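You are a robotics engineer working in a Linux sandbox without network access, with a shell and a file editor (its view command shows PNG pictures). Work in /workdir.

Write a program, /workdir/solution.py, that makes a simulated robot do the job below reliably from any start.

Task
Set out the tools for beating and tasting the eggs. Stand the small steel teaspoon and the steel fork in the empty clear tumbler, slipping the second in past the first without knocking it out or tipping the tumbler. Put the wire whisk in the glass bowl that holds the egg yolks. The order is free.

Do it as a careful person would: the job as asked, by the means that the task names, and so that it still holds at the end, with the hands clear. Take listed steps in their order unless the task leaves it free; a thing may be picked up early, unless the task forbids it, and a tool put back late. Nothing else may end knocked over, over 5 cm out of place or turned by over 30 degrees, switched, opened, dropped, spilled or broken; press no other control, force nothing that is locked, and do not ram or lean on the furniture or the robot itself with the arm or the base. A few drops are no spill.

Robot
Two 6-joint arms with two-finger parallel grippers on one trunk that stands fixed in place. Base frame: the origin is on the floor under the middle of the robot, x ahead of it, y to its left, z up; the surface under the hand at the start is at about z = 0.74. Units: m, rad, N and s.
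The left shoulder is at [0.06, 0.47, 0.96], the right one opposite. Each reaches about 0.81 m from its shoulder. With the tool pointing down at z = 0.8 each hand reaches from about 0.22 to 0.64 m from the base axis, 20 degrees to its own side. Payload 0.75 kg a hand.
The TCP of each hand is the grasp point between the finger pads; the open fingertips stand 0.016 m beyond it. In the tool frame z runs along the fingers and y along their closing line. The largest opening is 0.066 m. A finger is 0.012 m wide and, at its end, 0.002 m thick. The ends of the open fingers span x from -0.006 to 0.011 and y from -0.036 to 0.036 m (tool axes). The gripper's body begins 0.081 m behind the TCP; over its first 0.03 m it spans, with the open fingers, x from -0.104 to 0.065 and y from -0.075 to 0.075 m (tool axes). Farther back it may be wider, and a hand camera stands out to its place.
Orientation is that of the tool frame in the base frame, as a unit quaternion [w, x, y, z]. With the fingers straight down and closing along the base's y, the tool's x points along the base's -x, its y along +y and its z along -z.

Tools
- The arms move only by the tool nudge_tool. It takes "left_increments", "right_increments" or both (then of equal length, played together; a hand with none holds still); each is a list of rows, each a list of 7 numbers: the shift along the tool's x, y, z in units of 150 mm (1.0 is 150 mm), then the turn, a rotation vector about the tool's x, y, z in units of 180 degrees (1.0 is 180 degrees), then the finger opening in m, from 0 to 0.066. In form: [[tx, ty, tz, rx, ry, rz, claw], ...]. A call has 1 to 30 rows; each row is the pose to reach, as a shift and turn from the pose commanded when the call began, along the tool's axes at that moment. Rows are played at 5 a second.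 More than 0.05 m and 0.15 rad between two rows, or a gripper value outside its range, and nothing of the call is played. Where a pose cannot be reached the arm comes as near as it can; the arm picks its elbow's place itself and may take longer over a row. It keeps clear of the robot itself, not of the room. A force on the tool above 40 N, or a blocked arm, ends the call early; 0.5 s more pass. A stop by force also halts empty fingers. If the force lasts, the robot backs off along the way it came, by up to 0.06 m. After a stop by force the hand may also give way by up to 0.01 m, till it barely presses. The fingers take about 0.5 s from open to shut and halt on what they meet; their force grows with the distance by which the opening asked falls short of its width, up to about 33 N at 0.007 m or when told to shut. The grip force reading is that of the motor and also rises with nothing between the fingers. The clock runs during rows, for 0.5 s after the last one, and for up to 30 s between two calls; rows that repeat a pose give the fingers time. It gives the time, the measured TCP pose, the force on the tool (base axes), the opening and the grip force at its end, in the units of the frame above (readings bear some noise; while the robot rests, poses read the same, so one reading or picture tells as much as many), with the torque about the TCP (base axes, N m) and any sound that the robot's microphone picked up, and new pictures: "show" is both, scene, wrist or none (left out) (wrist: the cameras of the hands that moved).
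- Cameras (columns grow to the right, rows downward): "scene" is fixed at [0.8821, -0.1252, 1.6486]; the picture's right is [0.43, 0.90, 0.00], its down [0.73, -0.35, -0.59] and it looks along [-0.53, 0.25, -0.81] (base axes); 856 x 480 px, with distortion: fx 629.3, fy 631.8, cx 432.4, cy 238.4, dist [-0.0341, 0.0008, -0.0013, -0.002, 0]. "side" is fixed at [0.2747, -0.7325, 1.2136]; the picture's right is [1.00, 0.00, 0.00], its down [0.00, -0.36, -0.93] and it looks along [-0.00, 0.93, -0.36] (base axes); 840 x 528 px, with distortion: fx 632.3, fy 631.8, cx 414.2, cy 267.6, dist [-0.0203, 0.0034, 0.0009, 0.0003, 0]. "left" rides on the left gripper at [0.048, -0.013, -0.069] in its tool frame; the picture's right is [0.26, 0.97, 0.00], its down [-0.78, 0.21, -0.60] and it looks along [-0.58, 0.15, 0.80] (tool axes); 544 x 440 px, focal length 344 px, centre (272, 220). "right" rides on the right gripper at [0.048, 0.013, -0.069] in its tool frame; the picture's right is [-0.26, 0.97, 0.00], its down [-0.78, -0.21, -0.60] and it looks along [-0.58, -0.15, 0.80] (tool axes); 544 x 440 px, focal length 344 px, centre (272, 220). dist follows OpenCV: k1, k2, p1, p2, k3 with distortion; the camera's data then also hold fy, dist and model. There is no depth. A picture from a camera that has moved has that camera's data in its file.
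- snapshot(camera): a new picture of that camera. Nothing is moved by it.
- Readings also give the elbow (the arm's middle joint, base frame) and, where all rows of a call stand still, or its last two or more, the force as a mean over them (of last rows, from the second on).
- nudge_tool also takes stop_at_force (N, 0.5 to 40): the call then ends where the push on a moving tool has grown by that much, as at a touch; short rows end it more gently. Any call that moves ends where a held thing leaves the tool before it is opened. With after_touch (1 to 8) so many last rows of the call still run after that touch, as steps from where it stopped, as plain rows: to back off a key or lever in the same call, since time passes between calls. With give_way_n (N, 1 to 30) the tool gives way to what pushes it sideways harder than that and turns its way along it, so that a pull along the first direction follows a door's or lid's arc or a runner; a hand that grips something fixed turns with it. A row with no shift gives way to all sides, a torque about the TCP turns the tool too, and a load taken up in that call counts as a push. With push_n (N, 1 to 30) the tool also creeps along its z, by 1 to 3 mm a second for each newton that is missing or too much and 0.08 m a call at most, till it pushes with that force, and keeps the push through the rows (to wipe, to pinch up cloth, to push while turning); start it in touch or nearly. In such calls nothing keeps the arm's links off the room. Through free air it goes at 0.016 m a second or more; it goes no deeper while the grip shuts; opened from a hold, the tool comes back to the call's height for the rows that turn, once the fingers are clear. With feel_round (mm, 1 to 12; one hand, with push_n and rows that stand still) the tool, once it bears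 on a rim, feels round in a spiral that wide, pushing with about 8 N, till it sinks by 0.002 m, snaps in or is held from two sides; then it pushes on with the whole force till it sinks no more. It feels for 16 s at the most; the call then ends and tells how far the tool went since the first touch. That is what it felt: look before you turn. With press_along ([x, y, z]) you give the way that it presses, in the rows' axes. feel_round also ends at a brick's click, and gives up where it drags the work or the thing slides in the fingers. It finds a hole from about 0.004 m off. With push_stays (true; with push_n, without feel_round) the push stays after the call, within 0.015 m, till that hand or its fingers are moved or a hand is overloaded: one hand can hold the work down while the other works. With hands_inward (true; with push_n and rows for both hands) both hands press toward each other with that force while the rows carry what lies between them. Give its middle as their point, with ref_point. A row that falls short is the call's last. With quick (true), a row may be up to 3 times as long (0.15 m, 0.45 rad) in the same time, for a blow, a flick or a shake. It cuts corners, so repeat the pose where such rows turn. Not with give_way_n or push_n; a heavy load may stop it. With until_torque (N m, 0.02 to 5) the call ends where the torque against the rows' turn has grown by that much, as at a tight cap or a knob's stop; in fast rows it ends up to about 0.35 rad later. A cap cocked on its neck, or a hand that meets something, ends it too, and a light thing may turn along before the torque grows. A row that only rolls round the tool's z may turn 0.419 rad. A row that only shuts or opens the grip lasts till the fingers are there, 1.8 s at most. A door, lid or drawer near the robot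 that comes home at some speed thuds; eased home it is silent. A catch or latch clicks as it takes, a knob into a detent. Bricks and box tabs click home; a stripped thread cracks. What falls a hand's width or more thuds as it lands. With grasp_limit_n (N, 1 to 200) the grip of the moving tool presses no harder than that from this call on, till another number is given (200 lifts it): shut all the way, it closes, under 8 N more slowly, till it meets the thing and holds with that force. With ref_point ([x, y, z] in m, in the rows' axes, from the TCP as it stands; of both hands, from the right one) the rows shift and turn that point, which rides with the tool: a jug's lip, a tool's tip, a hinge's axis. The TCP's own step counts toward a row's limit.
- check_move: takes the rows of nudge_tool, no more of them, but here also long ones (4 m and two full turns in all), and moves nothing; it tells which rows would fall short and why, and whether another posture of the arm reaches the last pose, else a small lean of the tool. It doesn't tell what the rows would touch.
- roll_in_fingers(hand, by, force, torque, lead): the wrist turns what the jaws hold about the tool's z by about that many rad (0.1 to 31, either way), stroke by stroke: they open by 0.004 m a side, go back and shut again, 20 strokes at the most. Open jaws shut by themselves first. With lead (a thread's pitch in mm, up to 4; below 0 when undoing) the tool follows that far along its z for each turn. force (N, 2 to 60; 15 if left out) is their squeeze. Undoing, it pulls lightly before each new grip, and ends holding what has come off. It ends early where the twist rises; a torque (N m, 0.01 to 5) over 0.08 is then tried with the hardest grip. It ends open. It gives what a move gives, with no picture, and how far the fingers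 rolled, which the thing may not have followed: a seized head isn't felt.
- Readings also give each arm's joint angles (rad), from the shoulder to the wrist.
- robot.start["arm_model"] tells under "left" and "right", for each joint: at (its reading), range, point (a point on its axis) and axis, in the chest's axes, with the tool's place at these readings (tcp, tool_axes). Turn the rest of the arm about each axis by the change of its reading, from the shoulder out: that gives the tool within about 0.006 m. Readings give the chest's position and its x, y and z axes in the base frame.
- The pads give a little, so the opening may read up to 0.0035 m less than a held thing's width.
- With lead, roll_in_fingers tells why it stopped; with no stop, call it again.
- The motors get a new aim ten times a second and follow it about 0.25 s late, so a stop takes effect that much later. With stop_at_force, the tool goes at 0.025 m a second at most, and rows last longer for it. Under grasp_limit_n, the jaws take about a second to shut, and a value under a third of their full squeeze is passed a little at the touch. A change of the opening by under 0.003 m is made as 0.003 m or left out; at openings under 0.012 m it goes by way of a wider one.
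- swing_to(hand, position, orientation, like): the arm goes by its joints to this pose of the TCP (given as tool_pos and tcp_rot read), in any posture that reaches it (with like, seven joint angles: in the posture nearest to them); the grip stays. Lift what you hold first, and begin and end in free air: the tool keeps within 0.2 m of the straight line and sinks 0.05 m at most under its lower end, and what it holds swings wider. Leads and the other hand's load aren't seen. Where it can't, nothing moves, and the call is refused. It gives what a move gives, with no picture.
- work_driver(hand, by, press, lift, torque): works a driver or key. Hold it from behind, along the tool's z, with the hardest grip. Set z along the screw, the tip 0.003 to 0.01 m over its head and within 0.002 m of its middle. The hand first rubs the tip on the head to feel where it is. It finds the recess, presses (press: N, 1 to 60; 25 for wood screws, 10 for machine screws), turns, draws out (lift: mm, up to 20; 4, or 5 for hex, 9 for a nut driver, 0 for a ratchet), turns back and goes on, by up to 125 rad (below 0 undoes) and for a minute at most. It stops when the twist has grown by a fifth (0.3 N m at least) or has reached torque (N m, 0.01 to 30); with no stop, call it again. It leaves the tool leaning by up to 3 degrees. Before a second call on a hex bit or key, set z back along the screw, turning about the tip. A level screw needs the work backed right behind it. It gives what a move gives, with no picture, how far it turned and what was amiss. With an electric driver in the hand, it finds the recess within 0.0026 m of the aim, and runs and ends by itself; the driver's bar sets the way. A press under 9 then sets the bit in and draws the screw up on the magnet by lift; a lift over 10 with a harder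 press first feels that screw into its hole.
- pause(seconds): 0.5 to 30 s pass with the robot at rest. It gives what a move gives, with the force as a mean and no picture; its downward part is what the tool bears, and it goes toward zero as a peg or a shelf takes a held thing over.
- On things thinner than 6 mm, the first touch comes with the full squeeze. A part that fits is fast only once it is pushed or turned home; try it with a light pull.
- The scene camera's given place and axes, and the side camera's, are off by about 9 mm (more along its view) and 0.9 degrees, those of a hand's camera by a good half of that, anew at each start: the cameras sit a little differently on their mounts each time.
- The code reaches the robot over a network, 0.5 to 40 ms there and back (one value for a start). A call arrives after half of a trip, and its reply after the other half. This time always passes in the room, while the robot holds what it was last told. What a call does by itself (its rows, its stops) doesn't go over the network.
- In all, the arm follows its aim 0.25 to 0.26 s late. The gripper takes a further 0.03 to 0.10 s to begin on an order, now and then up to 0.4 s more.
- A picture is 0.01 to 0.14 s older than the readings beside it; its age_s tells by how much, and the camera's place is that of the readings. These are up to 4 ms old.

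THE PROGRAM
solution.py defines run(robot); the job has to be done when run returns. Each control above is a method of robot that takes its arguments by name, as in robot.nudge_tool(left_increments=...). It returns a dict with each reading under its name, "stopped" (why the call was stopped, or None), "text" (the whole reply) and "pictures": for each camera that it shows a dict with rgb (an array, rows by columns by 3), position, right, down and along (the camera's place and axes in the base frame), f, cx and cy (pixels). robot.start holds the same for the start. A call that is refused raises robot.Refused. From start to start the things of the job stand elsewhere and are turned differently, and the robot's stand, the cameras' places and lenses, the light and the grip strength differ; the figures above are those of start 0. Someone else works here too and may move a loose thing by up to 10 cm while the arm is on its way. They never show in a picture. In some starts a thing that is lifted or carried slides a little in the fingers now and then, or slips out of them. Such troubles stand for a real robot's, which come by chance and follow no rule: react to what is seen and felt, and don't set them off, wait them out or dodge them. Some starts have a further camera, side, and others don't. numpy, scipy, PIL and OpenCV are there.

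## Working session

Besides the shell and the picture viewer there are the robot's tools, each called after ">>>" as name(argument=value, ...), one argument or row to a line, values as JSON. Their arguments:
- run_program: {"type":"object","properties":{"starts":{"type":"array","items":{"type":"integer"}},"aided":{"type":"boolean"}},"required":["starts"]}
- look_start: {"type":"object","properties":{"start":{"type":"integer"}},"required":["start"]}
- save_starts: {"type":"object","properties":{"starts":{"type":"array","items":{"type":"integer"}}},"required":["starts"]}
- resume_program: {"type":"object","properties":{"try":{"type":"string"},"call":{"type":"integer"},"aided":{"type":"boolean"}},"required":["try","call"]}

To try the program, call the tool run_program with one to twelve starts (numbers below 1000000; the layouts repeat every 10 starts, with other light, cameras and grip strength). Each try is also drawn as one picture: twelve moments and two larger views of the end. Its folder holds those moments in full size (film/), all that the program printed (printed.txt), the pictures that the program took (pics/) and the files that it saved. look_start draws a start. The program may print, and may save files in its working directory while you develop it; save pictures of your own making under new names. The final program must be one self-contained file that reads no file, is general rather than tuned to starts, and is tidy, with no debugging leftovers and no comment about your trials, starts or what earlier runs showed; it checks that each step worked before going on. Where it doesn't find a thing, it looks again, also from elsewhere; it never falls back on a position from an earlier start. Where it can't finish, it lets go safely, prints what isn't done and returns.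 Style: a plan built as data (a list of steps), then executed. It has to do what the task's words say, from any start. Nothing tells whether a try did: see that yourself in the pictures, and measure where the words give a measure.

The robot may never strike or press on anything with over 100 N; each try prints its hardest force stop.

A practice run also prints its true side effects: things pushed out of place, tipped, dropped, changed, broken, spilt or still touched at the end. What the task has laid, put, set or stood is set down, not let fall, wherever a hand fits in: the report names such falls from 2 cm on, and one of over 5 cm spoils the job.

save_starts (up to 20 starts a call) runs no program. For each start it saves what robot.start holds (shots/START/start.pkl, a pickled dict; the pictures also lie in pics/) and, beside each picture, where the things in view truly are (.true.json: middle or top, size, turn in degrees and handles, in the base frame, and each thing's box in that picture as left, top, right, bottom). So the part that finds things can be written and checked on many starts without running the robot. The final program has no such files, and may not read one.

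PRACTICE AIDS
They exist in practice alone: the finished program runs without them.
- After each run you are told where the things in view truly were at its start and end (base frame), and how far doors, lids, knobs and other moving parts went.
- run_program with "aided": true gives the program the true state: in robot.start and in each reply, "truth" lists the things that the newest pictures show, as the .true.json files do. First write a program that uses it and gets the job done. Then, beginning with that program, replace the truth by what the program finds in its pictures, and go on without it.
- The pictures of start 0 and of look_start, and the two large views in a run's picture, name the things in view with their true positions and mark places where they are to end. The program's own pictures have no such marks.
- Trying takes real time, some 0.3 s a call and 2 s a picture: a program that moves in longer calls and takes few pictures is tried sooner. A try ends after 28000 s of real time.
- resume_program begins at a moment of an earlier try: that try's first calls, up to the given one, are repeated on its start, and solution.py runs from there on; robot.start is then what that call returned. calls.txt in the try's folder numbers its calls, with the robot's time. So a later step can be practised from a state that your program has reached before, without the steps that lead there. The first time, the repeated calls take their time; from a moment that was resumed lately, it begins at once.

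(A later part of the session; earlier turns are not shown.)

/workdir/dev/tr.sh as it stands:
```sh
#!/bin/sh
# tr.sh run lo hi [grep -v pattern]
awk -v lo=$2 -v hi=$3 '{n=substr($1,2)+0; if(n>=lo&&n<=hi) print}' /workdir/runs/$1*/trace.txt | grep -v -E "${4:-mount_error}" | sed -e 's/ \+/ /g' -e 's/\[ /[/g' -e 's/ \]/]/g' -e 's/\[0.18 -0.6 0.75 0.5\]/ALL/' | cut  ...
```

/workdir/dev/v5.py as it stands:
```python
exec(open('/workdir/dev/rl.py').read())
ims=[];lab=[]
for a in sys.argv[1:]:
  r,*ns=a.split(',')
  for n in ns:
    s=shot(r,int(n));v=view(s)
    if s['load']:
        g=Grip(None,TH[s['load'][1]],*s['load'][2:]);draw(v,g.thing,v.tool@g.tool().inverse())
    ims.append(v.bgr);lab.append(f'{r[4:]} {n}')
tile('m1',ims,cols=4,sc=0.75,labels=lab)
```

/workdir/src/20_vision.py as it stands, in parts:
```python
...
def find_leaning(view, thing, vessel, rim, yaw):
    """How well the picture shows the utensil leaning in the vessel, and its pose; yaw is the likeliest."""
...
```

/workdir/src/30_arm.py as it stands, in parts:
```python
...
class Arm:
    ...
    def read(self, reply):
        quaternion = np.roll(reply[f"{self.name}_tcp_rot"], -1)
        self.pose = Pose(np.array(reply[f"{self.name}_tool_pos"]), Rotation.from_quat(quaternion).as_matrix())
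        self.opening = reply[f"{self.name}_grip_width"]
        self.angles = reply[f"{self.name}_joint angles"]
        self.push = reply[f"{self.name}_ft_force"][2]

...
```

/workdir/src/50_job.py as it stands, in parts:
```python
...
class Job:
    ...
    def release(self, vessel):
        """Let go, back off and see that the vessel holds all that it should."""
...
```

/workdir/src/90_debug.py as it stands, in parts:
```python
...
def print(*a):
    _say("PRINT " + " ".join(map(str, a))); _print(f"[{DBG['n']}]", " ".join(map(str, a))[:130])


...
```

>>> run_program(
  starts=[4,6,7,8,9],
  aided=true,
)

```text
start 4: the program ran to its end; ended at 650 s after 410 calls; force stops 0; side effects: none; picture: runs/018_start4/film.png
truly, at the start (base frame, m): teaspoon middle [0.295, -0.004, 0.747], turned -136.0 degrees; tumbler top [0.41, 0.031, 0.752], turned 86.0 degrees; fork middle [0.319, -0.126, 0.751], turned 13.0 degrees; whisk middle [0.32, -0.31, 0.766], turned -19.0 degrees; glass bowl middle [0.583, 0.271, 0.783], turned 0.0 degrees; tumbler middle [0.41, 0.031, 0.786], turned 86.0 degrees; clean paper towel middle [0.378, 0.255, 0.74], its own corners [[0.264, 0.14, 0.74], [0.492, 0.14, 0.74], [0.492, 0.37, 0.74], [0.264, 0.37, 0.74]], 100% lying open; stained paper towel middle [0.358, 0.288, 0.741], its own corners [[0.233, 0.173, 0.74], [0.483, 0.175, 0.741], [0.482, 0.403, 0.74], [0.23, 0.401, 0.74]], 100% lying open; piece of mozzarella middle [0.594, 0.025, 0.754], turned 167.0 degrees; egg yolk middle [0.557, 0.26, 0.749]; piece of mozzarella middle [0.573, -0.041, 0.754], turned 114.0 degrees; basil leaf middle [0.604, -0.059, 0.752], turned 140.0 degrees; egg yolk middle [0.599, 0.272, 0.749]; piece of mozzarella middle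 [0.634, -0.023, 0.754], turned 160.0 degrees; piece of mozzarella middle [0.659, 0.041, 0.754], turned 3.0 degrees; margherita pizza middle [0.64, -0.025, 0.75], turned 40.0 degrees
truly, at the end (base frame, m): teaspoon middle [0.406, 0.016, 0.808], turned 106.0 degrees; tumbler top [0.41, 0.031, 0.752], turned 86.0 degrees; fork middle [0.441, 0.031, 0.831], turned -173.0 degrees; whisk middle [0.439, 0.326, 0.8], turned 33.0 degrees; glass bowl middle [0.583, 0.271, 0.783], turned 0.0 degrees; cast-iron skillet middle [0.36, 0.62, 0.783], turned 73.0 degrees; bacon rasher middle [0.318, 0.55, 0.765]; bacon rasher middle [0.33, 0.507, 0.764]; bacon rasher middle [0.347, 0.586, 0.765]; bacon rasher middle [0.4, 0.525, 0.765]; round wooden board middle [0.345, 0.558, 0.748], turned 20.0 degrees; bacon rasher middle [0.361, 0.625, 0.764]; cling film middle [0.537, 0.461, 0.817], turned -7.0 degrees; basting brush middle [0.64, 0.493, 0.837], turned -11.0 degrees; stained paper towel middle [0.34, 0.296, 0.743], its own corners [[0.223, 0.175, 0.74], [0.47, 0.189, 0.741], [0.458, 0.416, 0.74], [0.21, 0.403, 0.74]], 100% lying open; sauce tub middle [0.571, 0.457, 0.785], turned -7.0 degrees
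[42] teaspoon: the teaspoon is no longer there
[48] teaspoon: no hand gets at the teaspoon
[54] teaspoon: the teaspoon does not lie as expected
[205] whisk: it is not clear what the bowl of yolks holds
[274] teaspoon: the teaspoon is not in the left hand
[281] teaspoon: no hand gets at the teaspoon
[284] teaspoon: no hand gets at the teaspoon
[327] teaspoon: the teaspoon does not lie as expected
[405] teaspoon: it is not clear what the tumbler holds
END calls=410 t=650 cpu=136

start 6: the program ran to its end; ended at 311 s after 200 calls; force stops 0; side effects: none; picture: runs/018_start6/film.png
truly, at the start (base frame, m): teaspoon middle [0.357, -0.058, 0.747], turned -160.0 degrees; tumbler top [0.366, 0.078, 0.752], turned -123.0 degrees; fork middle [0.39, -0.12, 0.751], turned 0.0 degrees; whisk middle [0.36, -0.22, 0.767], turned 0.0 degrees; glass bowl middle [0.583, 0.271, 0.783], turned 0.0 degrees; tumbler middle [0.366, 0.078, 0.786], turned -123.0 degrees; burnt crumb middle [0.256, 0.27, 0.743], turned 95.0 degrees; clean paper towel middle [0.378, 0.255, 0.74], its own corners [[0.264, 0.14, 0.74], [0.492, 0.14, 0.74], [0.492, 0.37, 0.74], [0.264, 0.37, 0.74]], 100% lying open; stained paper towel middle [0.358, 0.288, 0.741], its own corners [[0.233, 0.173, 0.74], [0.483, 0.175, 0.741], [0.482, 0.403, 0.74], [0.23, 0.401, 0.74]], 100% lying open; piece of mozzarella middle [0.573, -0.041, 0.754], turned 114.0 degrees; piece of mozzarella middle [0.594, 0.025, 0.754], turned 167.0 degrees
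truly, at the end (base frame, m): teaspoon middle [0.393, 0.09, 0.816], turned -108.0 degrees; tumbler top [0.366, 0.078, 0.752], turned -123.0 degrees; fork middle [0.397, 0.083, 0.83], turned -169.0 degrees; whisk middle [0.531, 0.262, 0.827], turned 0.0 degrees; glass bowl middle [0.583, 0.271, 0.783], turned 0.0 degrees; cast-iron skillet middle [0.36, 0.62, 0.783], turned 73.0 degrees; bacon rasher middle [0.318, 0.55, 0.765]; bacon rasher middle [0.33, 0.507, 0.764]; bacon rasher middle [0.347, 0.586, 0.765]; bacon rasher middle [0.4, 0.525, 0.765]; round wooden board middle [0.345, 0.558, 0.748], turned 20.0 degrees; bacon rasher middle [0.361, 0.625, 0.764]; cling film middle [0.537, 0.461, 0.817], turned -7.0 degrees; basting brush middle [0.639, 0.493, 0.837], turned -11.0 degrees; sauce tub middle [0.571, 0.457, 0.785], turned -7.0 degrees; stained paper towel middle [0.358, 0.288, 0.741], its own corners [[0.233, 0.173, 0.74], [0.483, 0.175, 0.741], [0.482, 0.403, 0.74], [0.23, 0.401, 0.74]], 100% lying open
[51] teaspoon: the teaspoon is no longer there
END calls=200 t=310 cpu=35

start 7: the program ran to its end; ended at 311 s after 193 calls; force stops 0; side effects: none; picture: runs/018_start7/film.png
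truly, at the start (base frame, m): teaspoon middle [0.407, -0.016, 0.747], turned -109.0 degrees; tumbler top [0.297, 0.044, 0.752], turned -36.0 degrees; fork middle [0.357, -0.136, 0.751], turned -12.0 degrees; whisk middle [0.36, -0.22, 0.767], turned 0.0 degrees; glass bowl middle [0.583, 0.271, 0.783], turned 0.0 degrees; tumbler middle [0.297, 0.044, 0.786], turned -36.0 degrees; clean paper towel middle [0.378, 0.255, 0.74], its own corners [[0.264, 0.14, 0.74], [0.492, 0.14, 0.74], [0.492, 0.37, 0.74], [0.264, 0.37, 0.74]], 100% lying open; stained paper towel middle [0.358, 0.288, 0.741], its own corners [[0.233, 0.173, 0.74], [0.483, 0.175, 0.741], [0.482, 0.403, 0.74], [0.23, 0.401, 0.74]], 100% lying open; piece of mozzarella middle [0.594, 0.025, 0.754], turned 167.0 degrees; egg yolk middle [0.557, 0.26, 0.749]; piece of mozzarella middle [0.573, -0.041, 0.754], turned 114.0 degrees; piece of mozzarella middle [0.62, -0.091, 0.754], turned 71.0 degrees; basil leaf middle [0.604, -0.059, 0.752], turned 140.0 degrees; egg yolk middle [0.599, 0.272, 0.749]; piece of mozzarella middle [0.634, -0.023, 0.754], turned 160.0 degrees; piece of mozzarella middle [0.659, 0.041, 0.754], turned 3.0 degrees
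truly, at the end (base frame, m): teaspoon middle [0.312, 0.053, 0.81], turned 168.0 degrees; tumbler top [0.297, 0.044, 0.752], turned -36.0 degrees; fork middle [0.266, 0.056, 0.834], turned -33.0 degrees; whisk middle [0.367, 0.234, 0.804], turned 4.0 degrees; glass bowl middle [0.583, 0.271, 0.783], turned 0.0 degrees; cast-iron skillet middle [0.36, 0.62, 0.783], turned 73.0 degrees; bacon rasher middle [0.318, 0.55, 0.765]; bacon rasher middle [0.33, 0.507, 0.764]; bacon rasher middle [0.347, 0.586, 0.765]; bacon rasher middle [0.4, 0.525, 0.765]; round wooden board middle [0.345, 0.558, 0.748], turned 20.0 degrees; bacon rasher middle [0.361, 0.625, 0.764]; cling film middle [0.537, 0.461, 0.817], turned -7.0 degrees; basting brush middle [0.639, 0.493, 0.837], turned -11.0 degrees; sauce tub middle [0.571, 0.457, 0.785], turned -7.0 degrees; stained paper towel middle [0.346, 0.285, 0.741], its own corners [[0.217, 0.176, 0.746], [0.466, 0.166, 0.741], [0.476, 0.394, 0.74], [0.224, 0.403, 0.74]], 100% lying open
[147] whisk: the left hand did not meet the table where it should
END calls=193 t=311 cpu=44

start 8: the program ran to its end; ended at 341 s after 187 calls; force stops 0; side effects: burnt crumb tipped; burnt crumb on the floor; paper towel was pushed out of place; picture: runs/018_start8/film.png
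truly, at the start (base frame, m): teaspoon middle [0.396, -0.049, 0.747], turned 169.0 degrees; tumbler top [0.417, 0.053, 0.752], turned 165.0 degrees; fork middle [0.44, -0.12, 0.751], turned 0.0 degrees; whisk middle [0.477, -0.342, 0.767], turned 89.0 degrees; glass bowl middle [0.633, 0.271, 0.783], turned 0.0 degrees; tumbler middle [0.417, 0.053, 0.786], turned 165.0 degrees; burnt crumb middle [0.306, 0.27, 0.743], turned 95.0 degrees; clean paper towel middle [0.428, 0.255, 0.74], its own corners [[0.314, 0.14, 0.74], [0.542, 0.14, 0.74], [0.542, 0.37, 0.74], [0.314, 0.37, 0.74]], 100% lying open; stained paper towel middle [0.408, 0.288, 0.741], its own corners [[0.283, 0.173, 0.74], [0.533, 0.175, 0.741], [0.532, 0.403, 0.74], [0.28, 0.401, 0.74]], 100% lying open
truly, at the end (base frame, m): teaspoon middle [0.34, -0.015, 0.747], turned 167.0 degrees; tumbler top [0.417, 0.053, 0.752], turned 165.0 degrees; fork middle [0.416, 0.084, 0.83], turned -86.0 degrees; whisk middle [0.481, 0.327, 0.803], turned 30.0 degrees; glass bowl middle [0.633, 0.271, 0.783], turned 0.0 degrees; bacon rasher middle [0.368, 0.55, 0.765]; bacon rasher middle [0.38, 0.507, 0.764]; cast-iron skillet middle [0.41, 0.62, 0.783], turned 73.0 degrees; bacon rasher middle [0.397, 0.586, 0.765]; round wooden board middle [0.395, 0.558, 0.748], turned 20.0 degrees; bacon rasher middle [0.45, 0.525, 0.765]; bacon rasher middle [0.411, 0.625, 0.764]; cling film middle [0.587, 0.461, 0.817], turned -7.0 degrees; basting brush middle [0.689, 0.493, 0.837], turned -11.0 degrees; stained paper towel middle [0.351, 0.284, 0.739], its own corners [[0.215, 0.207, 0.699], [0.44, 0.141, 0.741], [0.502, 0.361, 0.741], [0.259, 0.426, 0.739]], 100% lying open
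[13] teaspoon: the way into the tumbler is not as expected
[22] teaspoon: the teaspoon is no longer there
[37] teaspoon: the teaspoon does not lie as expected
[159] teaspoon: the teaspoon does not lie as expected
[169] teaspoon: the teaspoon does not lie as expected
[174] teaspoon: no arm finds a way into the tumbler
[181] teaspoon: no arm finds a way into the tumbler
[186] teaspoon: no arm finds a way into the tumbler
[187] Not done: the teaspoon was not seen in the tumbler.
END calls=187 t=341 cpu=65

start 9: the program ran to its end; ended at 809 s after 415 calls; force stops 0; side effects: none; picture: runs/018_start9/film.png
truly, at the start (base frame, m): teaspoon middle [0.277, 0.008, 0.747], turned 160.0 degrees; tumbler top [0.42, 0.05, 0.752], turned 0.0 degrees; fork middle [0.441, -0.133, 0.751], turned -88.0 degrees; whisk middle [0.306, -0.319, 0.767], turned -84.0 degrees; glass bowl middle [0.583, 0.271, 0.783], turned 0.0 degrees; tumbler middle [0.42, 0.05, 0.786], turned 0.0 degrees; clean paper towel middle [0.378, 0.255, 0.74], its own corners [[0.264, 0.14, 0.74], [0.492, 0.14, 0.74], [0.492, 0.37, 0.74], [0.264, 0.37, 0.74]], 100% lying open; stained paper towel middle [0.358, 0.288, 0.741], its own corners [[0.233, 0.173, 0.74], [0.483, 0.175, 0.741], [0.482, 0.403, 0.74], [0.23, 0.401, 0.74]], 100% lying open; egg yolk middle [0.557, 0.26, 0.749]; piece of mozzarella middle [0.594, 0.025, 0.754], turned 167.0 degrees; egg yolk middle [0.599, 0.272, 0.749]; piece of mozzarella middle [0.573, -0.041, 0.754], turned 114.0 degrees; cling film middle [0.537, 0.461, 0.817], turned -7.0 degrees; basil leaf middle [0.604, -0.059, 0.752], turned 140.0 degrees; piece of mozzarella middle [0.62, -0.091, 0.754], turned 71.0 degrees; piece of mozzarella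 middle [0.659, 0.041, 0.754], turned 3.0 degrees
truly, at the end (base frame, m): teaspoon middle [0.309, -0.098, 0.747], turned -152.0 degrees; tumbler top [0.42, 0.05, 0.752], turned 0.0 degrees; fork middle [0.448, 0.064, 0.83], turned -154.0 degrees; whisk middle [0.448, 0.243, 0.828], turned -8.0 degrees; glass bowl middle [0.583, 0.271, 0.783], turned 0.0 degrees; cast-iron skillet middle [0.36, 0.62, 0.783], turned 73.0 degrees; bacon rasher middle [0.318, 0.55, 0.765]; bacon rasher middle [0.33, 0.507, 0.764]; bacon rasher middle [0.347, 0.586, 0.765]; bacon rasher middle [0.4, 0.525, 0.765]; round wooden board middle [0.345, 0.558, 0.748], turned 20.0 degrees; bacon rasher middle [0.361, 0.625, 0.764]; cling film middle [0.537, 0.461, 0.817], turned -7.0 degrees; basting brush middle [0.639, 0.493, 0.837], turned -11.0 degrees; sauce tub middle [0.571, 0.457, 0.785], turned -7.0 degrees; stained paper towel middle [0.35, 0.288, 0.741], its own corners [[0.222, 0.177, 0.74], [0.471, 0.172, 0.741], [0.478, 0.4, 0.74], [0.226, 0.405, 0.74]], 100% lying open
[44] teaspoon: the teaspoon is no longer there
[74] teaspoon: the teaspoon is not in the right hand
[98] teaspoon: the teaspoon is not in the right hand
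[286] whisk: it is not clear what the bowl of yolks holds
[314] whisk: the whisk or the bowl of yolks is nowhere to be seen
[341] whisk: the whisk or the bowl of yolks is nowhere to be seen
[373] teaspoon: the way into the tumbler is not as expected
[382] teaspoon: the way into the tumbler is not as expected
[390] teaspoon: the way into the tumbler is not as expected
[399] teaspoon: the way into the tumbler is not as expected
[414] teaspoon: the way into the tumbler is not as expected
[415] Not done: the teaspoon was not seen in the tumbler.
END calls=415 t=809 cpu=190
```

```bash
cd /workdir; for r in runs/017_* runs/018_*; do echo $r $(stat -c '%y' $r/trace.txt $r/film.png| cut -c12-19); done; stat -c '%y' solution.py; for r in 018_start4 018_start7 018_start8 018_start9 018_start6; do echo == $r; grep -E "find_vessel\(bowl.*\[0|sight.*bowl|shows_yolks|find_leaning\(whisk|PRINT whisk|lower\(bowl" runs/$r/trace.txt | sed -e 's/ \+/ /g' -e 's/\[ /[/g' -e 's/ \]/]/g' | cut -c1-170; done
```

```text
runs/017_start2 02:20:23 00:00:00
runs/017_start3 02:43:39 00:00:00
runs/017_start5 02:21:50 00:00:00
runs/018_start4 05:37:15 00:00:00
runs/018_start6 03:06:46 00:00:00
runs/018_start7 03:08:04 00:00:00
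runs/018_start8 03:05:09 00:00:00
runs/018_start9 05:38:59 00:00:00
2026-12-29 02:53:54.972059549 +0000
== 018_start4
[3 2s] find_vessel(bowl of yolks, [0.18 -0.6 0.75 0.5]) -> ([0.577 0.277 0.84], 0.811) [0.1s]
[6 9s] find_vessel(bowl of yolks, [0.18 -0.6 0.75 0.5]) -> ([0.573 0.266 0.815], 0.542) [0.1s]
[8 15s] find_vessel(bowl of yolks, [0.18 -0.6 0.75 0.5]) -> ([0.583 0.267 0.834], 0.949) [0.1s]
[163 294s] sight(G(left whisk s=0.240 a=22 r=0 k=0), bowl of yolks)
[167 303s] find_vessel(bowl of yolks, [0.526 0.201 0.646 0.321]) -> ([0.58 0.273 0.826], 0.897) [0.1s]
[167 303s] shows_yolks([0.58 0.273 0.826]) -> True [0.0s]
[168 303s] find_vessel(bowl of yolks, [0.18 -0.6 0.75 0.5]) -> ([0.576 0.278 0.839], 0.818) [0.1s]
[192 331s] find_vessel(bowl of yolks, [0.18 -0.6 0.75 0.5]) -> ([0.577 0.277 0.84], 0.776) [0.1s]
[192 331s] lower(bowl of yolks)
[197 335s] find_vessel(bowl of yolks, [0.18 -0.6 0.75 0.5]) -> ([0.574 0.281 0.836], 0.752) [0.1s]
[205 346s] find_vessel(bowl of yolks, [0.54 0.233 0.62 0.313]) -> ([0.58 0.273 0.826], 0.821) [0.1s]
[205 346s] find_leaning(whisk, bowl of yolks, [0.58 0.273 0.826], 0.000) -> (0.411, <[0.499 0.34 0.837] yaw-12 sl-31>) [0.4s]
[205 346s] PRINT whisk: it is not clear what the bowl of yolks holds
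[206 346s] find_vessel(bowl of yolks, [0.18 -0.6 0.75 0.5]) -> ([0.576 0.279 0.838], 0.813) [0.1s]
[208 351s] find_vessel(bowl of yolks, [0.18 -0.6 0.75 0.5]) -> ([0.583 0.268 0.835], 0.958) [0.1s]
[208 351s] find_leaning(whisk, bowl of yolks, [0.583 0.268 0.835], 0.000) -> (0.365, <[0.614 0.187 0.831] yaw138 sl-25>) [0.3s]
[210 356s] find_vessel(bowl of yolks, [0.18 -0.6 0.75 0.5]) -> ([0.574 0.275 0.826], 0.961) [0.1s]
[210 356s] find_leaning(whisk, bowl of yolks, [0.574 0.275 0.826], 0.000) -> (0.359, <[0.536 0.352 0.821] yaw-18 sl-23>) [0.4s]
[212 362s] find_vessel(bowl of yolks, [0.18 -0.6 0.75 0.5]) -> (None, 0) [0.0s]
[214 366s] find_vessel(bowl of yolks, [0.18 -0.6 0.75 0.5]) -> (None, 0) [0.0s]
[216 370s] find_vessel(bowl of yolks, [0.18 -0.6 0.75 0.5]) -> (None, 0) [0.0s]
[218 375s] find_vessel(bowl of yolks, [0.18 -0.6 0.75 0.5]) -> ([0.562 0.281 0.828], 0.546) [0.1s]
[218 375s] sight(G(left whisk s=0.240 a=2 r=0 k=0), bowl of yolks)
[221 380s] find_vessel(bowl of yolks, [0.515 0.215 0.635 0.335]) -> ([0.581 0.274 0.819], 0.862) [0.1s]
[221 380s] shows_yolks([0.581 0.274 0.819]) -> True [0.0s]
[222 380s] find_vessel(bowl of yolks, [0.18 -0.6 0.75 0.5]) -> ([0.578 0.275 0.841], 0.820) [0.1s]
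[240 404s] find_vessel(bowl of yolks, [0.18 -0.6 0.75 0.5]) -> ([0.574 0.281 0.837], 0.751) [0.1s]
[240 404s] lower(bowl of yolks)
[245 408s] find_vessel(bowl of yolks, [0.18 -0.6 0.75 0.5]) -> ([0.575 0.28 0.837], 0.757) [0.1s]
[253 420s] find_vessel(bowl of yolks, [0.541 0.234 0.621 0.314]) -> ([0.583 0.275 0.819], 0.702) [0.1s]
[253 420s] find_leaning(whisk, bowl of yolks, [0.583 0.275 0.819], 0.000) -> (0.614, <[0.493 0.325 0.848] yaw-17 sl-35>) [0.3s]
== 018_start7
[3 2s] find_vessel(bowl of yolks, [0.18 -0.6 0.75 0.5]) -> ([0.605 0.268 0.837], 0.835) [0.1s]
[6 9s] find_vessel(bowl of yolks, [0.18 -0.6 0.75 0.5]) -> ([0.575 0.269 0.834], 0.758) [0.1s]
[134 224s] sight(G(left whisk s=0.240 a=12 r=0 k=0), bowl of yolks)
[138 234s] find_vessel(bowl of yolks, [0.517 0.201 0.637 0.321]) -> ([0.577 0.258 0.829], 0.806) [0.1s]
[138 234s] shows_yolks([0.577 0.258 0.829]) -> True [0.0s]
[139 234s] find_vessel(bowl of yolks, [0.18 -0.6 0.75 0.5]) -> ([0.605 0.268 0.837], 0.836) [0.1s]
[147 245s] PRINT whisk: the left hand did not meet the table where it should
[149 247s] find_vessel(bowl of yolks, [0.18 -0.6 0.75 0.5]) -> ([0.606 0.267 0.84], 0.838) [0.1s]
[151 252s] find_vessel(bowl of yolks, [0.18 -0.6 0.75 0.5]) -> ([0.575 0.269 0.834], 0.746) [0.1s]
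[153 257s] sight(G(left whisk s=0.240 a=32 r=0 k=-10), bowl of yolks)
[156 263s] find_vessel(bowl of yolks, [0.516 0.2 0.636 0.32]) -> ([0.574 0.259 0.826], 0.787) [0.1s]
[156 263s] shows_yolks([0.574 0.259 0.826]) -> True [0.0s]
[157 263s] find_vessel(bowl of yolks, [0.18 -0.6 0.75 0.5]) -> ([0.606 0.267 0.841], 0.848) [0.1s]
[179 292s] find_vessel(bowl of yolks, [0.18 -0.6 0.75 0.5]) -> ([0.605 0.268 0.837], 0.815) [0.1s]
[179 292s] lower(bowl of yolks)
[184 296s] find_vessel(bowl of yolks, [0.18 -0.6 0.75 0.5]) -> ([0.607 0.266 0.842], 0.832) [0.1s]
[192 308s] find_vessel(bowl of yolks, [0.534 0.219 0.614 0.299]) -> ([0.574 0.259 0.826], 0.739) [0.1s]
[192 308s] find_leaning(whisk, bowl of yolks, [0.574 0.259 0.826], 0.175) -> (0.607, <[0.518 0.277 0.815] yaw16 sl-20>) [0.4s]
== 018_start8
[3 2s] find_vessel(bowl of yolks, [0.18 -0.6 0.75 0.5]) -> ([0.644 0.24 0.835], 0.887) [0.1s]
[6 11s] find_vessel(bowl of yolks, [0.18 -0.6 0.75 0.5]) -> ([0.642 0.265 0.836], 0.709) [0.1s]
[111 205s] sight(G(left whisk s=0.240 a=22 r=0 k=0), bowl of yolks)
[115 214s] find_vessel(bowl of yolks, [0.586 0.191 0.706 0.311]) -> ([0.634 0.256 0.829], 0.819) [0.1s]
[115 214s] shows_yolks([0.634 0.256 0.829]) -> True [0.0s]
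[116 214s] find_vessel(bowl of yolks, [0.18 -0.6 0.75 0.5]) -> ([0.645 0.239 0.836], 0.885) [0.1s]
[142 246s] find_vessel(bowl of yolks, [0.18 -0.6 0.75 0.5]) -> ([0.644 0.24 0.835], 0.835) [0.1s]
[142 246s] lower(bowl of yolks)
[147 250s] find_vessel(bowl of yolks, [0.18 -0.6 0.75 0.5]) -> ([0.644 0.24 0.835], 0.837) [0.1s]
[155 260s] find_vessel(bowl of yolks, [0.594 0.216 0.674 0.296]) -> ([0.631 0.254 0.836], 0.795) [0.1s]
[155 260s] find_leaning(whisk, bowl of yolks, [0.631 0.254 0.836], 0.000) -> (0.728, <[0.536 0.321 0.841] yaw-10 sl-37>) [0.3s]
== 018_start9
[3 2s] find_vessel(bowl of yolks, [0.18 -0.6 0.75 0.5]) -> ([0.61 0.253 0.821], 0.854) [0.1s]
[6 10s] find_vessel(bowl of yolks, [0.18 -0.6 0.75 0.5]) -> ([0.598 0.221 0.807], 0.613) [0.1s]
[9 19s] find_vessel(bowl of yolks, [0.18 -0.6 0.75 0.5]) -> ([0.602 0.242 0.819], 0.675) [0.1s]
[241 446s] sight(G(left whisk s=0.240 a=2 r=0 k=-10), bowl of yolks)
[245 456s] find_vessel(bowl of yolks, [0.54 0.189 0.66 0.309]) -> ([0.575 0.268 0.814], 0.826) [0.1s]
[245 456s] shows_yolks([0.575 0.268 0.814]) -> True [0.0s]
[246 456s] find_vessel(bowl of yolks, [0.18 -0.6 0.75 0.5]) -> ([0.61 0.253 0.821], 0.858) [0.1s]
[273 489s] find_vessel(bowl of yolks, [0.18 -0.6 0.75 0.5]) -> ([0.61 0.253 0.823], 0.819) [0.1s]
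[273 489s] lower(bowl of yolks)
[278 493s] find_vessel(bowl of yolks, [0.18 -0.6 0.75 0.5]) -> ([0.611 0.254 0.82], 0.784) [0.1s]
[286 504s] find_vessel(bowl of yolks, [0.535 0.228 0.615 0.308]) -> ([0.576 0.268 0.816], 0.569) [0.1s]
[286 504s] find_leaning(whisk, bowl of yolks, [0.576 0.268 0.816], 0.000) -> (0.536, <[0.51 0.24 0.788] yaw4 sl-25>) [0.3s]
[286 504s] PRINT whisk: it is not clear what the bowl of yolks holds
[287 504s] find_vessel(bowl of yolks, [0.18 -0.6 0.75 0.5]) -> ([0.611 0.252 0.823], 0.850) [0.1s]
[289 508s] find_vessel(bowl of yolks, [0.18 -0.6 0.75 0.5]) -> ([0.598 0.25 0.825], 0.673) [0.1s]
[289 508s] find_leaning(whisk, bowl of yolks, [0.598 0.25 0.825], 0.000) -> (0.269, <[0.635 0.191 0.835] yaw140 sl-20>) [0.3s]
[291 514s] find_vessel(bowl of yolks, [0.18 -0.6 0.75 0.5]) -> ([0.565 0.268 0.816], 0.772) [0.1s]
[291 514s] find_leaning(whisk, bowl of yolks, [0.565 0.268 0.816], 0.000) -> (0.387, <[0.509 0.249 0.787] yaw14 sl-24>) [0.3s]
[293 519s] find_vessel(bowl of yolks, [0.18 -0.6 0.75 0.5]) -> (None, 0) [0.0s]
[295 523s] find_vessel(bowl of yolks, [0.18 -0.6 0.75 0.5]) -> (None, 0) [0.0s]
[297 528s] find_vessel(bowl of yolks, [0.18 -0.6 0.75 0.5]) -> (None, 0) [0.0s]
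[300 536s] find_vessel(bowl of yolks, [0.18 -0.6 0.75 0.5]) -> (None, 0) [0.0s]
[303 544s] find_vessel(bowl of yolks, [0.18 -0.6 0.75 0.5]) -> ([0.598 0.196 0.813], 0.503) [0.1s]
[305 548s] find_vessel(bowl of yolks, [0.18 -0.6 0.75 0.5]) -> ([0.584 0.186 0.821], 0.468) [0.1s]
[307 552s] find_vessel(bowl of yolks, [0.18 -0.6 0.75 0.5]) -> (None, 0) [0.0s]
[310 561s] find_vessel(bowl of yolks, [0.18 -0.6 0.75 0.5]) -> ([0.575 0.267 0.832], 0.699) [0.1s]
[310 561s] find_leaning(whisk, bowl of yolks, [0.575 0.267 0.832], 0.000) -> (0.403, <[0.524 0.214 0.829] yaw76 sl-22>) [0.3s]
[312 565s] find_vessel(bowl of yolks, [0.18 -0.6 0.75 0.5]) -> (None, 0) [0.0s]
[314 571s] find_vessel(bowl of yolks, [0.18 -0.6 0.75 0.5]) -> ([0.577 0.262 0.817], 0.544) [0.1s]
[314 571s] PRINT whisk: the whisk or the bowl of yolks is nowhere to be seen
[315 571s] find_vessel(bowl of yolks, [0.18 -0.6 0.75 0.5]) -> ([0.611 0.253 0.822], 0.857) [0.2s]
[317 576s] find_vessel(bowl of yolks, [0.18 -0.6 0.75 0.5]) -> ([0.597 0.25 0.826], 0.669) [0.1s]
[317 576s] find_leaning(whisk, bowl of yolks, [0.597 0.25 0.826], 0.000) -> (0.317, <[0.571 0.189 0.811] yaw87 sl-22>) [0.4s]
[319 582s] find_vessel(bowl of yolks, [0.18 -0.6 0.75 0.5]) -> ([0.562 0.267 0.819], 0.774) [0.1s]
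[319 582s] find_leaning(whisk, bowl of yolks, [0.562 0.267 0.819], 0.000) -> (0.402, <[0.5 0.233 0.795] yaw10 sl-25>) [0.3s]
[321 587s] find_vessel(bowl of yolks, [0.18 -0.6 0.75 0.5]) -> (None, 0) [0.0s]
[323 591s] find_vessel(bowl of yolks, [0.18 -0.6 0.75 0.5]) -> (None, 0) [0.0s]
[325 596s] find_vessel(bowl of yolks, [0.18 -0.6 0.75 0.5]) -> (None, 0) [0.0s]
[328 606s] find_vessel(bowl of yolks, [0.18 -0.6 0.75 0.5]) -> (None, 0) [0.0s]
[330 610s] find_vessel(bowl of yolks, [0.18 -0.6 0.75 0.5]) -> ([0.555 0.144 0.825], 0.353) [0.1s]
[332 615s] find_vessel(bowl of yolks, [0.18 -0.6 0.75 0.5]) -> (None, 0) [0.0s]
[334 620s] find_vessel(bowl of yolks, [0.18 -0.6 0.75 0.5]) -> (None, 0) [0.0s]
[337 629s] find_vessel(bowl of yolks, [0.18 -0.6 0.75 0.5]) -> ([0.576 0.267 0.832], 0.690) [0.1s]
[337 629s] find_leaning(whisk, bowl of yolks, [0.576 0.267 0.832], 0.000) -> (0.378, <[0.549 0.215 0.821] yaw62 sl-21>) [0.3s]
[339 633s] find_vessel(bowl of yolks, [0.18 -0.6 0.75 0.5]) -> (None, 0) [0.0s]
[341 638s] find_vessel(bowl of yolks, [0.18 -0.6 0.75 0.5]) -> ([0.575 0.256 0.815], 0.516) [0.1s]
[341 638s] PRINT whisk: the whisk or the bowl of yolks is nowhere to be seen
[342 638s] find_vessel(bowl of yolks, [0.18 -0.6 0.75 0.5]) -> ([0.611 0.252 0.823], 0.809) [0.1s]
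[344 642s] find_vessel(bowl of yolks, [0.18 -0.6 0.75 0.5]) -> ([0.575 0.264 0.83], 0.813) [0.1s]
[344 642s] find_leaning(whisk, bowl of yolks, [0.575 0.264 0.83], 0.000) -> (0.290, <[0.602 0.16 0.842] yaw132 sl-31>) [0.3s]
[346 646s] find_vessel(bowl of yolks, [0.18 -0.6 0.75 0.5]) -> ([0.568 0.264 0.82], 0.798) [0.1s]
[346 646s] find_leaning(whisk, bowl of yolks, [0.568 0.264 0.82], 0.000) -> (0.461, <[0.529 0.232 0.822] yaw12 sl-17>) [0.4s]
[348 652s] find_vessel(bowl of yolks, [0.18 -0.6 0.75 0.5]) -> (None, 0) [0.0s]
[350 656s] find_vessel(bowl of yolks, [0.18 -0.6 0.75 0.5]) -> (None, 0) [0.0s]
[352 660s] find_vessel(bowl of yolks, [0.18 -0.6 0.75 0.5]) -> ([0.569 0.27 0.816], 0.423) [0.1s]
[355 669s] find_vessel(bowl of yolks, [0.18 -0.6 0.75 0.5]) -> (None, 0) [0.0s]
[358 677s] find_vessel(bowl of yolks, [0.18 -0.6 0.75 0.5]) -> ([0.606 -0.004 0.82], 0.340) [0.1s]
[360 680s] find_vessel(bowl of yolks, [0.18 -0.6 0.75 0.5]) -> ([0.582 0.185 0.823], 0.473) [0.1s]
[362 685s] find_vessel(bowl of yolks, [0.18 -0.6 0.75 0.5]) -> (None, 0) [0.0s]
[365 693s] find_vessel(bowl of yolks, [0.18 -0.6 0.75 0.5]) -> ([0.579 0.267 0.83], 0.674) [0.1s]
[365 693s] find_leaning(whisk, bowl of yolks, [0.579 0.267 0.83], 0.000) -> (0.298, <[0.619 0.233 0.834] yaw135 sl-17>) [0.3s]
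[367 697s] find_vessel(bowl of yolks, [0.18 -0.6 0.75 0.5]) -> (None, 0) [0.0s]
[369 701s] find_vessel(bowl of yolks, [0.18 -0.6 0.75 0.5]) -> ([0.616 0.158 0.824], 0.490) [0.1s]
[394 760s] find_vessel(bowl of yolks, [0.18 -0.6 0.75 0.5]) -> ([0.591 0.218 0.81], 0.570) [0.1s]
[394 760s] find_leaning(whisk, bowl of yolks, [0.591 0.218 0.81], 0.000) -> (0.664, <[0.492 0.236 0.823] yaw18 sl-28>) [0.2s]
== 018_start6
[3 2s] find_vessel(bowl of yolks, [0.18 -0.6 0.75 0.5]) -> ([0.607 0.243 0.834], 0.896) [0.1s]
[6 10s] find_vessel(bowl of yolks, [0.18 -0.6 0.75 0.5]) -> ([0.573 0.267 0.827], 0.809) [0.1s]
[162 259s] sight(G(left whisk s=0.240 a=22 r=0 k=0), bowl of yolks)
[166 268s] find_vessel(bowl of yolks, [0.513 0.206 0.633 0.326]) -> ([0.581 0.254 0.833], 0.789) [0.1s]
[166 268s] shows_yolks([0.581 0.254 0.833]) -> True [0.0s]
[167 268s] find_vessel(bowl of yolks, [0.18 -0.6 0.75 0.5]) -> ([0.607 0.243 0.834], 0.885) [0.1s]
[186 293s] find_vessel(bowl of yolks, [0.18 -0.6 0.75 0.5]) -> ([0.607 0.242 0.835], 0.867) [0.1s]
[186 293s] lower(bowl of yolks)
[191 297s] find_vessel(bowl of yolks, [0.18 -0.6 0.75 0.5]) -> ([0.607 0.238 0.842], 0.803) [0.1s]
[199 307s] find_vessel(bowl of yolks, [0.541 0.214 0.621 0.294]) -> ([0.582 0.254 0.831], 0.750) [0.1s]
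[199 307s] find_leaning(whisk, bowl of yolks, [0.582 0.254 0.831], 0.000) -> (0.926, <[0.525 0.25 0.8] yaw-3 sl-24>) [0.3s]
```

```bash
cd /workdir; dev/tr.sh 018_start7 174 193 'find_vessel|travel|refit' | sed 's/F=.*err/err/' | cut -c1-140; echo; dev/tr.sh 018_start4 186 208 'find_vessel|travel|refit|identify' | sed 's/F=.*err/err/' | cut -c1-140;  rm pics/m1.png; python3 dev/v5.py 018_start7,179,184,192 018_start6,199 018_start4,192,197,205,208
```

```text
[174 283s] TRUE whisk [0.413, -0.054, 0.808] yaw -92.0 tilt 6
[174 283s] bring(bowl of yolks)
[175 289s] TRUE whisk [0.504, 0.248, 0.974] yaw 13.0 tilt 25
[177 291s] TRUE whisk [0.503, 0.25, 0.938] yaw 12.0 tilt 23
[177 291s] left.steer p=[0.418 0.233 0.962] lag=[1. 0. -9.] w=0.0195 err [-0.529 1.439 -0.432] 0.3deg
[179 292s] lower(bowl of yolks)
[181 294s] TRUE whisk [0.503, 0.249, 0.929] yaw 12.0 tilt 22
[181 294s] left.steer p=[0.418 0.232 0.952] lag=[-0. 1. -0.] w=0.0195 err [-0.829 0.839 9.168] 0.9deg
[182 295s] TRUE whisk [0.504, 0.247, 0.908] yaw 11.0 tilt 22
[182 295s] left.steer p=[0.419 0.231 0.93] lag=[-1. 1. 8.] w=0.0195 err [-0.229 -0.461 7.768] 1.1deg
[185 297s] TRUE whisk [0.503, 0.247, 0.879] yaw 11.0 tilt 23
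[185 297s] left.steer p=[0.418 0.23 0.903] lag=[-1. -0. 7.] w=0.0195 err [-0.729 -1.161 0.168] 0.4deg
[186 298s] TRUE whisk [0.504, 0.247, 0.864] yaw 11.0 tilt 23
[186 298s] left.steer p=[0.419 0.231 0.888] lag=[-1. -1. 7.] w=0.0195 err [0.371 -0.761 0.218] 0.2deg
[187 299s] TRUE whisk [0.503, 0.249, 0.847] yaw 12.0 tilt 23
[187 299s] left.steer p=[0.419 0.232 0.871] lag=[-1. -0. 6.] w=0.0195 err [0.071 1.039 -1.932] 0.4deg
[188 300s] TRUE whisk [0.504, 0.247, 0.836] yaw 11.0 tilt 27
[188 300s] left.steer p=[0.421 0.232 0.865] lag=[1. 0. 7.] w=0.0195 err [1.771 0.539 1.968] 0.4deg
[188 300s] release(bowl of yolks)
[189 303s] TRUE whisk [0.367, 0.234, 0.804] yaw 4.0 tilt 38
[189 303s] left.set_fingers p=[0.421 0.232 0.865] lag=[1. 1. 7.] w=0.0454 F=[-2.2, 2.5, -1.4] (0.045)
[190 306s] left.steer p=[0.42 0.233 0.985] lag=[3. 1. -13.] w=0.0454 err [2.054 0.916 -20.096] 2.4deg
[191 307s] left.set_fingers p=[0.42 0.232 0.986] lag=[3. 1. -12.] w=0.0659 F=[5.0, -3.8, -5.9] (0.066)
[192 308s] mount_error() -> ([-0.01 0.002 -0.006], 0.723) [0.0s]
[192 308s] find_leaning(whisk, bowl of yolks, [0.574 0.259 0.826], 0.175) -> (0.607, <[0.518 0.277 0.815] yaw16 sl-20>) [0.4s]

[186 322s] TRUE whisk [0.328, -0.19, 0.767] yaw -76.0 tilt 0
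[186 322s] left.set_fingers p=[0.312 -0.123 0.758] lag=[-3. 1. 3.] w=0.0192 F=[-8.8, 17.5, 5.8] (0.000)
[187 324s] TRUE whisk [0.326, -0.181, 0.802] yaw -76.0 tilt 1
[187 324s] bring(bowl of yolks)
[188 328s] TRUE whisk [0.494, 0.272, 0.973] yaw -1.0 tilt 26
[190 330s] TRUE whisk [0.494, 0.274, 0.938] yaw -1.0 tilt 24
[190 330s] left.steer p=[0.429 0.273 0.958] lag=[-2. -0. -8.] w=0.0192 err [-1.473 0.566 0.158] 0.2deg
[192 331s] lower(bowl of yolks)
[194 333s] TRUE whisk [0.496, 0.273, 0.928] yaw -1.0 tilt 23
[194 333s] left.steer p=[0.431 0.273 0.947] lag=[-1. 0. 0.] w=0.0192 err [0.827 0.566 8.358] 1.4deg
[195 335s] TRUE whisk [0.495, 0.273, 0.905] yaw -2.0 tilt 23
[195 335s] left.steer p=[0.431 0.273 0.924] lag=[-1. 1. 6.] w=0.0192 err [0.327 0.066 6.058] 0.9deg
[198 337s] TRUE whisk [0.495, 0.273, 0.881] yaw -1.0 tilt 24
[198 337s] left.steer p=[0.43 0.274 0.901] lag=[-1. 1. 8.] w=0.0191 err [-0.273 0.866 2.158] 0.2deg
[199 338s] TRUE whisk [0.496, 0.273, 0.863] yaw -1.0 tilt 24
[199 338s] left.steer p=[0.431 0.273 0.883] lag=[-0. 1. 7.] w=0.0191 err [1.227 0.266 -0.992] 0.4deg
[200 339s] TRUE whisk [0.494, 0.271, 0.85] yaw -2.0 tilt 24
[200 339s] left.steer p=[0.429 0.272 0.87] lag=[-1. 1. 8.] w=0.0191 err [-1.073 -0.634 1.358] 0.4deg
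[201 340s] TRUE whisk [0.495, 0.271, 0.838] yaw -2.0 tilt 24
[201 340s] left.steer p=[0.43 0.272 0.859] lag=[-1. 0. 8.] w=0.0191 err [-0.073 -0.434 -0.042] 0.3deg
[201 340s] release(bowl of yolks)
[202 342s] TRUE whisk [0.382, 0.163, 0.756] yaw -43.0 tilt 146
[202 342s] left.set_fingers p=[0.43 0.273 0.859] lag=[-1. 1. 8.] w=0.0451 F=[-6.4, 3.5, -1.1] (0.045)
[203 344s] TRUE whisk [0.374, 0.156, 0.754] yaw -45.0 tilt 172
[203 344s] left.steer p=[0.433 0.272 0.979] lag=[-2. -0. -12.] w=0.0451 err [-0.617 -1.304 -19.745] 2.2deg
[204 346s] left.set_fingers p=[0.434 0.272 0.982] lag=[-1. 0. -9.] w=0.066 F=[-3.0, 0.9, -7.4] (0.066)
[205 346s] mount_error() -> ([-0.009 -0.003 0.001], 0.806) [0.0s]
[205 346s] find_leaning(whisk, bowl of yolks, [0.58 0.273 0.826], 0.000) -> (0.411, <[0.499 0.34 0.837] yaw-12 sl-31>) [0.4s]
[205 346s] PRINT whisk: it is not clear what the bowl of yolks holds
[205 346s] attempt(whisk, bowl of yolks)
[205 346s] survey()
[206 346s] look_at(<[0.566 0.293 0.825] yaw90 sl0>)
[208 351s] mount_error() -> ([-0.009 -0.001 0.002], 0.860) [0.0s]
[208 351s] find_leaning(whisk, bowl of yolks, [0.583 0.268 0.835], 0.000) -> (0.365, <[0.614 0.187 0.831] yaw138 sl-25>) [0.3s]
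[208 351s] look_at -> {bowl of yolks:(0.958, <[0.586 0.261 0.825] yaw90 sl0>)}
[208 351s] look_at(<[0.505 0.273 0.8] yaw0 sl-28>)Traceback (most recent call last):
  File "/workdir/dev/v5.py", line 8, in <module>
    g=Grip(None,TH[s['load'][1]],*s['load'][2:]);draw(v,g.thing,v.tool@g.tool().inverse())
                                                                ~~~~~~^~~~~~~~~~~~~~~~~~~
TypeError: unsupported operand type(s) for @: 'NoneType' and 'Pose'
```

View /workdir/runs/018_start7/film.png

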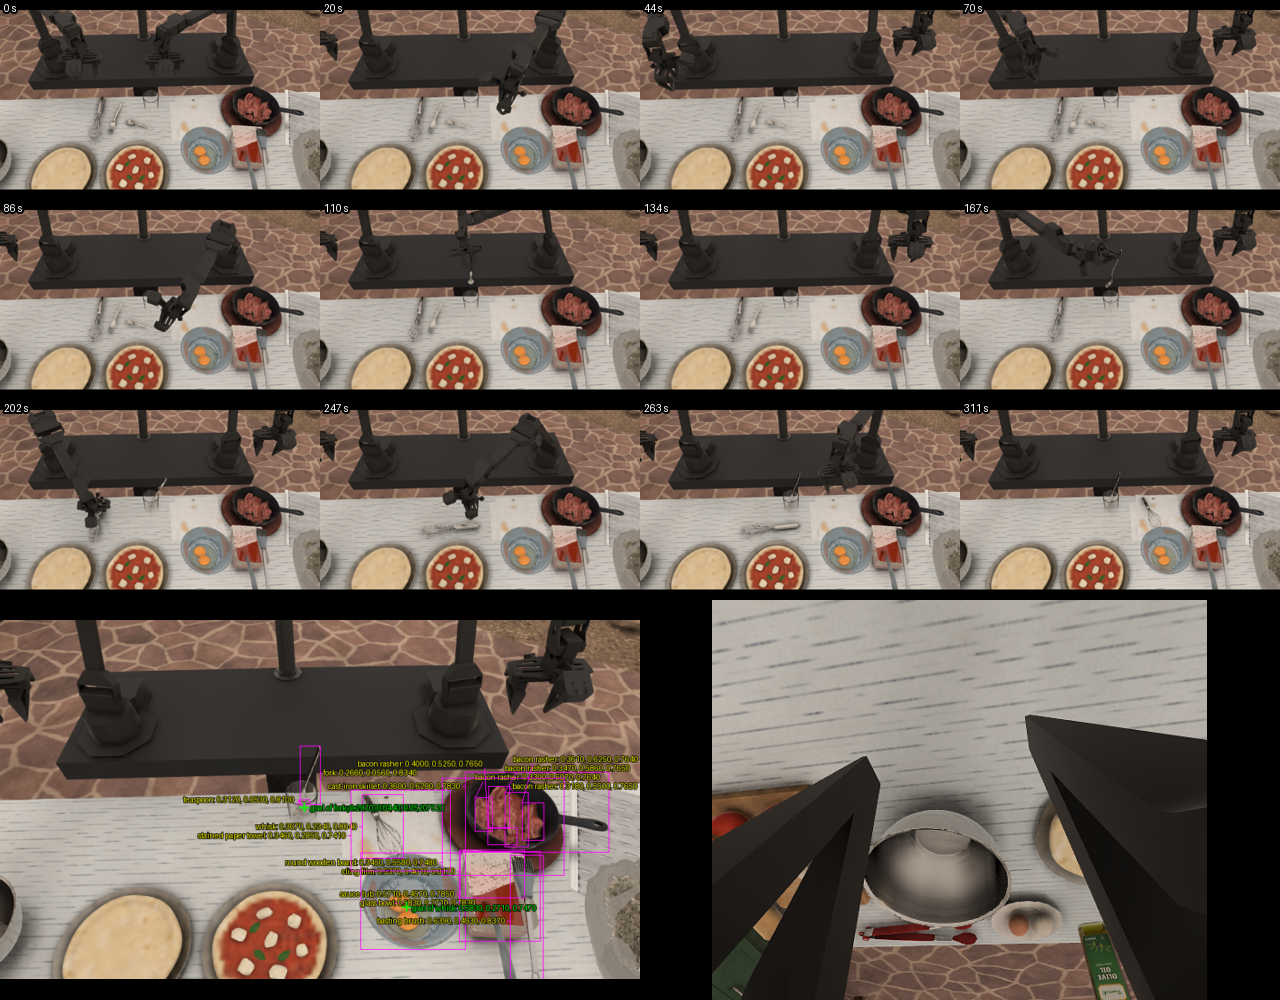

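```bash
cd /workdir; cat > dev/w3.py <<'E'
import re,sys,glob,numpy as np
for r in sorted(glob.glob('/workdir/runs/*/trace.txt')):
    if not any(k in r for k in sys.argv[1:]): continue
    L=open(r).read().splitlines();tw=tb=None;held=None;rim=None;pend=None
    for l in L:
        m=re.search(r'TRUE whisk (\[.*\]) yaw (\S+) tilt (\S+)',l)
        if m: tw=np.array(eval(m[1])),float(m[2]),int(m[3])
        m=re.search(r'TRUE glass bowl (\[.*\])',l)
        if m: tb=np.array(eval(m[1]))
        m=re.search(r'held_at.*-> (G\(left whisk.*?\))',l)
        if m: held=m[1]
        m=re.search(r'\.steer p=\[(.*?)\]',l)
        if m: p=np.array(m[1].split(),float)
        if 'release(bowl' in l: pend=f"{r.split('/')[-2]} {held} at release d={((tw[0]-tb)*1000).round()} tilt {tw[2]} tcp-centre {np.linalg.norm(p-tw[0]):.3f}"
        if pend and ('find_leaning(whisk' in l or 'PRINT' in l or 'attempt' in l): print(pend,'->',((tw[0]-tb)*1000).round(),tw[2],'bowl',tb);pend=None
E
python3 dev/w3.py 01; dev/tr.sh 018_start4 168 187 'travel|steer|mount' | cut -c1-190
```

```text
017_start2 G(left whisk s=0.245 a=33 r=0 k=0) at release d=[-67.   3.  46.] tilt 28 tcp-centre 0.105 -> [-56.   2.  41.] 27 bowl [0.583 0.271 0.783]
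017_start3 G(left whisk s=0.251 a=27 r=0 k=0) at release d=[-64.  -5.  49.] tilt 20 tcp-centre 0.116 -> [-51.   0.  44.] 22 bowl [0.583 0.321 0.783]
017_start5 G(left whisk s=0.244 a=23 r=0 k=0) at release d=[-57.  15.  45.] tilt 29 tcp-centre 0.094 -> [-50.   5.  43.] 23 bowl [0.585 0.273 0.783]
018_start4 G(left whisk s=0.231 a=23 r=0 k=0) at release d=[-88.   0.  55.] tilt 24 tcp-centre 0.068 -> [-209. -115.  -29.] 172 bowl [0.583 0.271 0.783]
018_start4 G(left whisk s=0.241 a=4 r=0 k=0) at release d=[-99.   1.  47.] tilt 168 tcp-centre 0.062 -> [-144.   55.   17.] 118 bowl [0.583 0.271 0.783]
018_start6 G(left whisk s=0.239 a=22 r=0 k=0) at release d=[-68. -13.  56.] tilt 24 tcp-centre 0.096 -> [-52.  -9.  44.] 23 bowl [0.583 0.271 0.783]
018_start7 G(left whisk s=0.237 a=32 r=0 k=0) at release d=[-79. -24.  53.] tilt 27 tcp-centre 0.089 -> [-216.  -37.   21.] 38 bowl [0.583 0.271 0.783]
018_start8 G(left whisk s=0.254 a=17 r=0 k=0) at release d=[-104.   -7.   66.] tilt 40 tcp-centre 0.067 -> [-152.   55.   20.] 74 bowl [0.633 0.271 0.783]
018_start9 G(left whisk s=0.245 a=1 r=0 k=0) at release d=[-74.  -6.  54.] tilt 15 tcp-centre 0.091 -> [-135.  -28.   45.] 29 bowl [0.583 0.271 0.783]
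[168 303s] find_vessel(bowl of yolks, ALL) -> ([0.576 0.278 0.839], 0.818) [0.1s]
[168 303s] pick(G(left whisk s=0.240 a=22 r=0 k=0))
[170 307s] identify((teaspoon, whisk), [0.16 -0.37 0.5 -0.03]) -> {whisk:(0.875, <[0.334 -0.2 0.74] yaw-72 sl0>)} [1.1s]
[172 310s] refit(whisk, <[0.334 -0.2 0.74] yaw-72 sl0>) -> (0.809, <[0.334 -0.196 0.74] yaw-74 sl1>) [0.0s]
[174 312s] refit(whisk, <[0.334 -0.196 0.74] yaw-74 sl1>) -> (0.816, <[0.338 -0.215 0.742] yaw-74 sl-1>) [0.0s]
[184 320s] left.touch_down p=[0.314 -0.122 0.759] lag=[-1. 2. 4.] w=0.0451 F=[-3.5, 8.3, 7.1] (0.757)
[185 321s] refit(whisk, <[0.338 -0.215 0.742] yaw-74 sl-1>) -> (0.844, <[0.336 -0.212 0.743] yaw-75 sl-1>) [0.0s]
[185 321s] held_at(G(left whisk s=0.240 a=22 r=0 k=0), <[0.336 -0.212 0.743] yaw-75 sl-) -> G(left whisk s=0.231 a=23 r=0 k=0) [0.0s]
[186 322s] TRUE whisk [0.328, -0.19, 0.767] yaw -76.0 tilt 0
[186 322s] left.set_fingers p=[0.312 -0.123 0.758] lag=[-3. 1. 3.] w=0.0192 F=[-8.8, 17.5, 5.8] (0.000)
[187 324s] TRUE whisk [0.326, -0.181, 0.802] yaw -76.0 tilt 1
[187 324s] bring(bowl of yolks)
```

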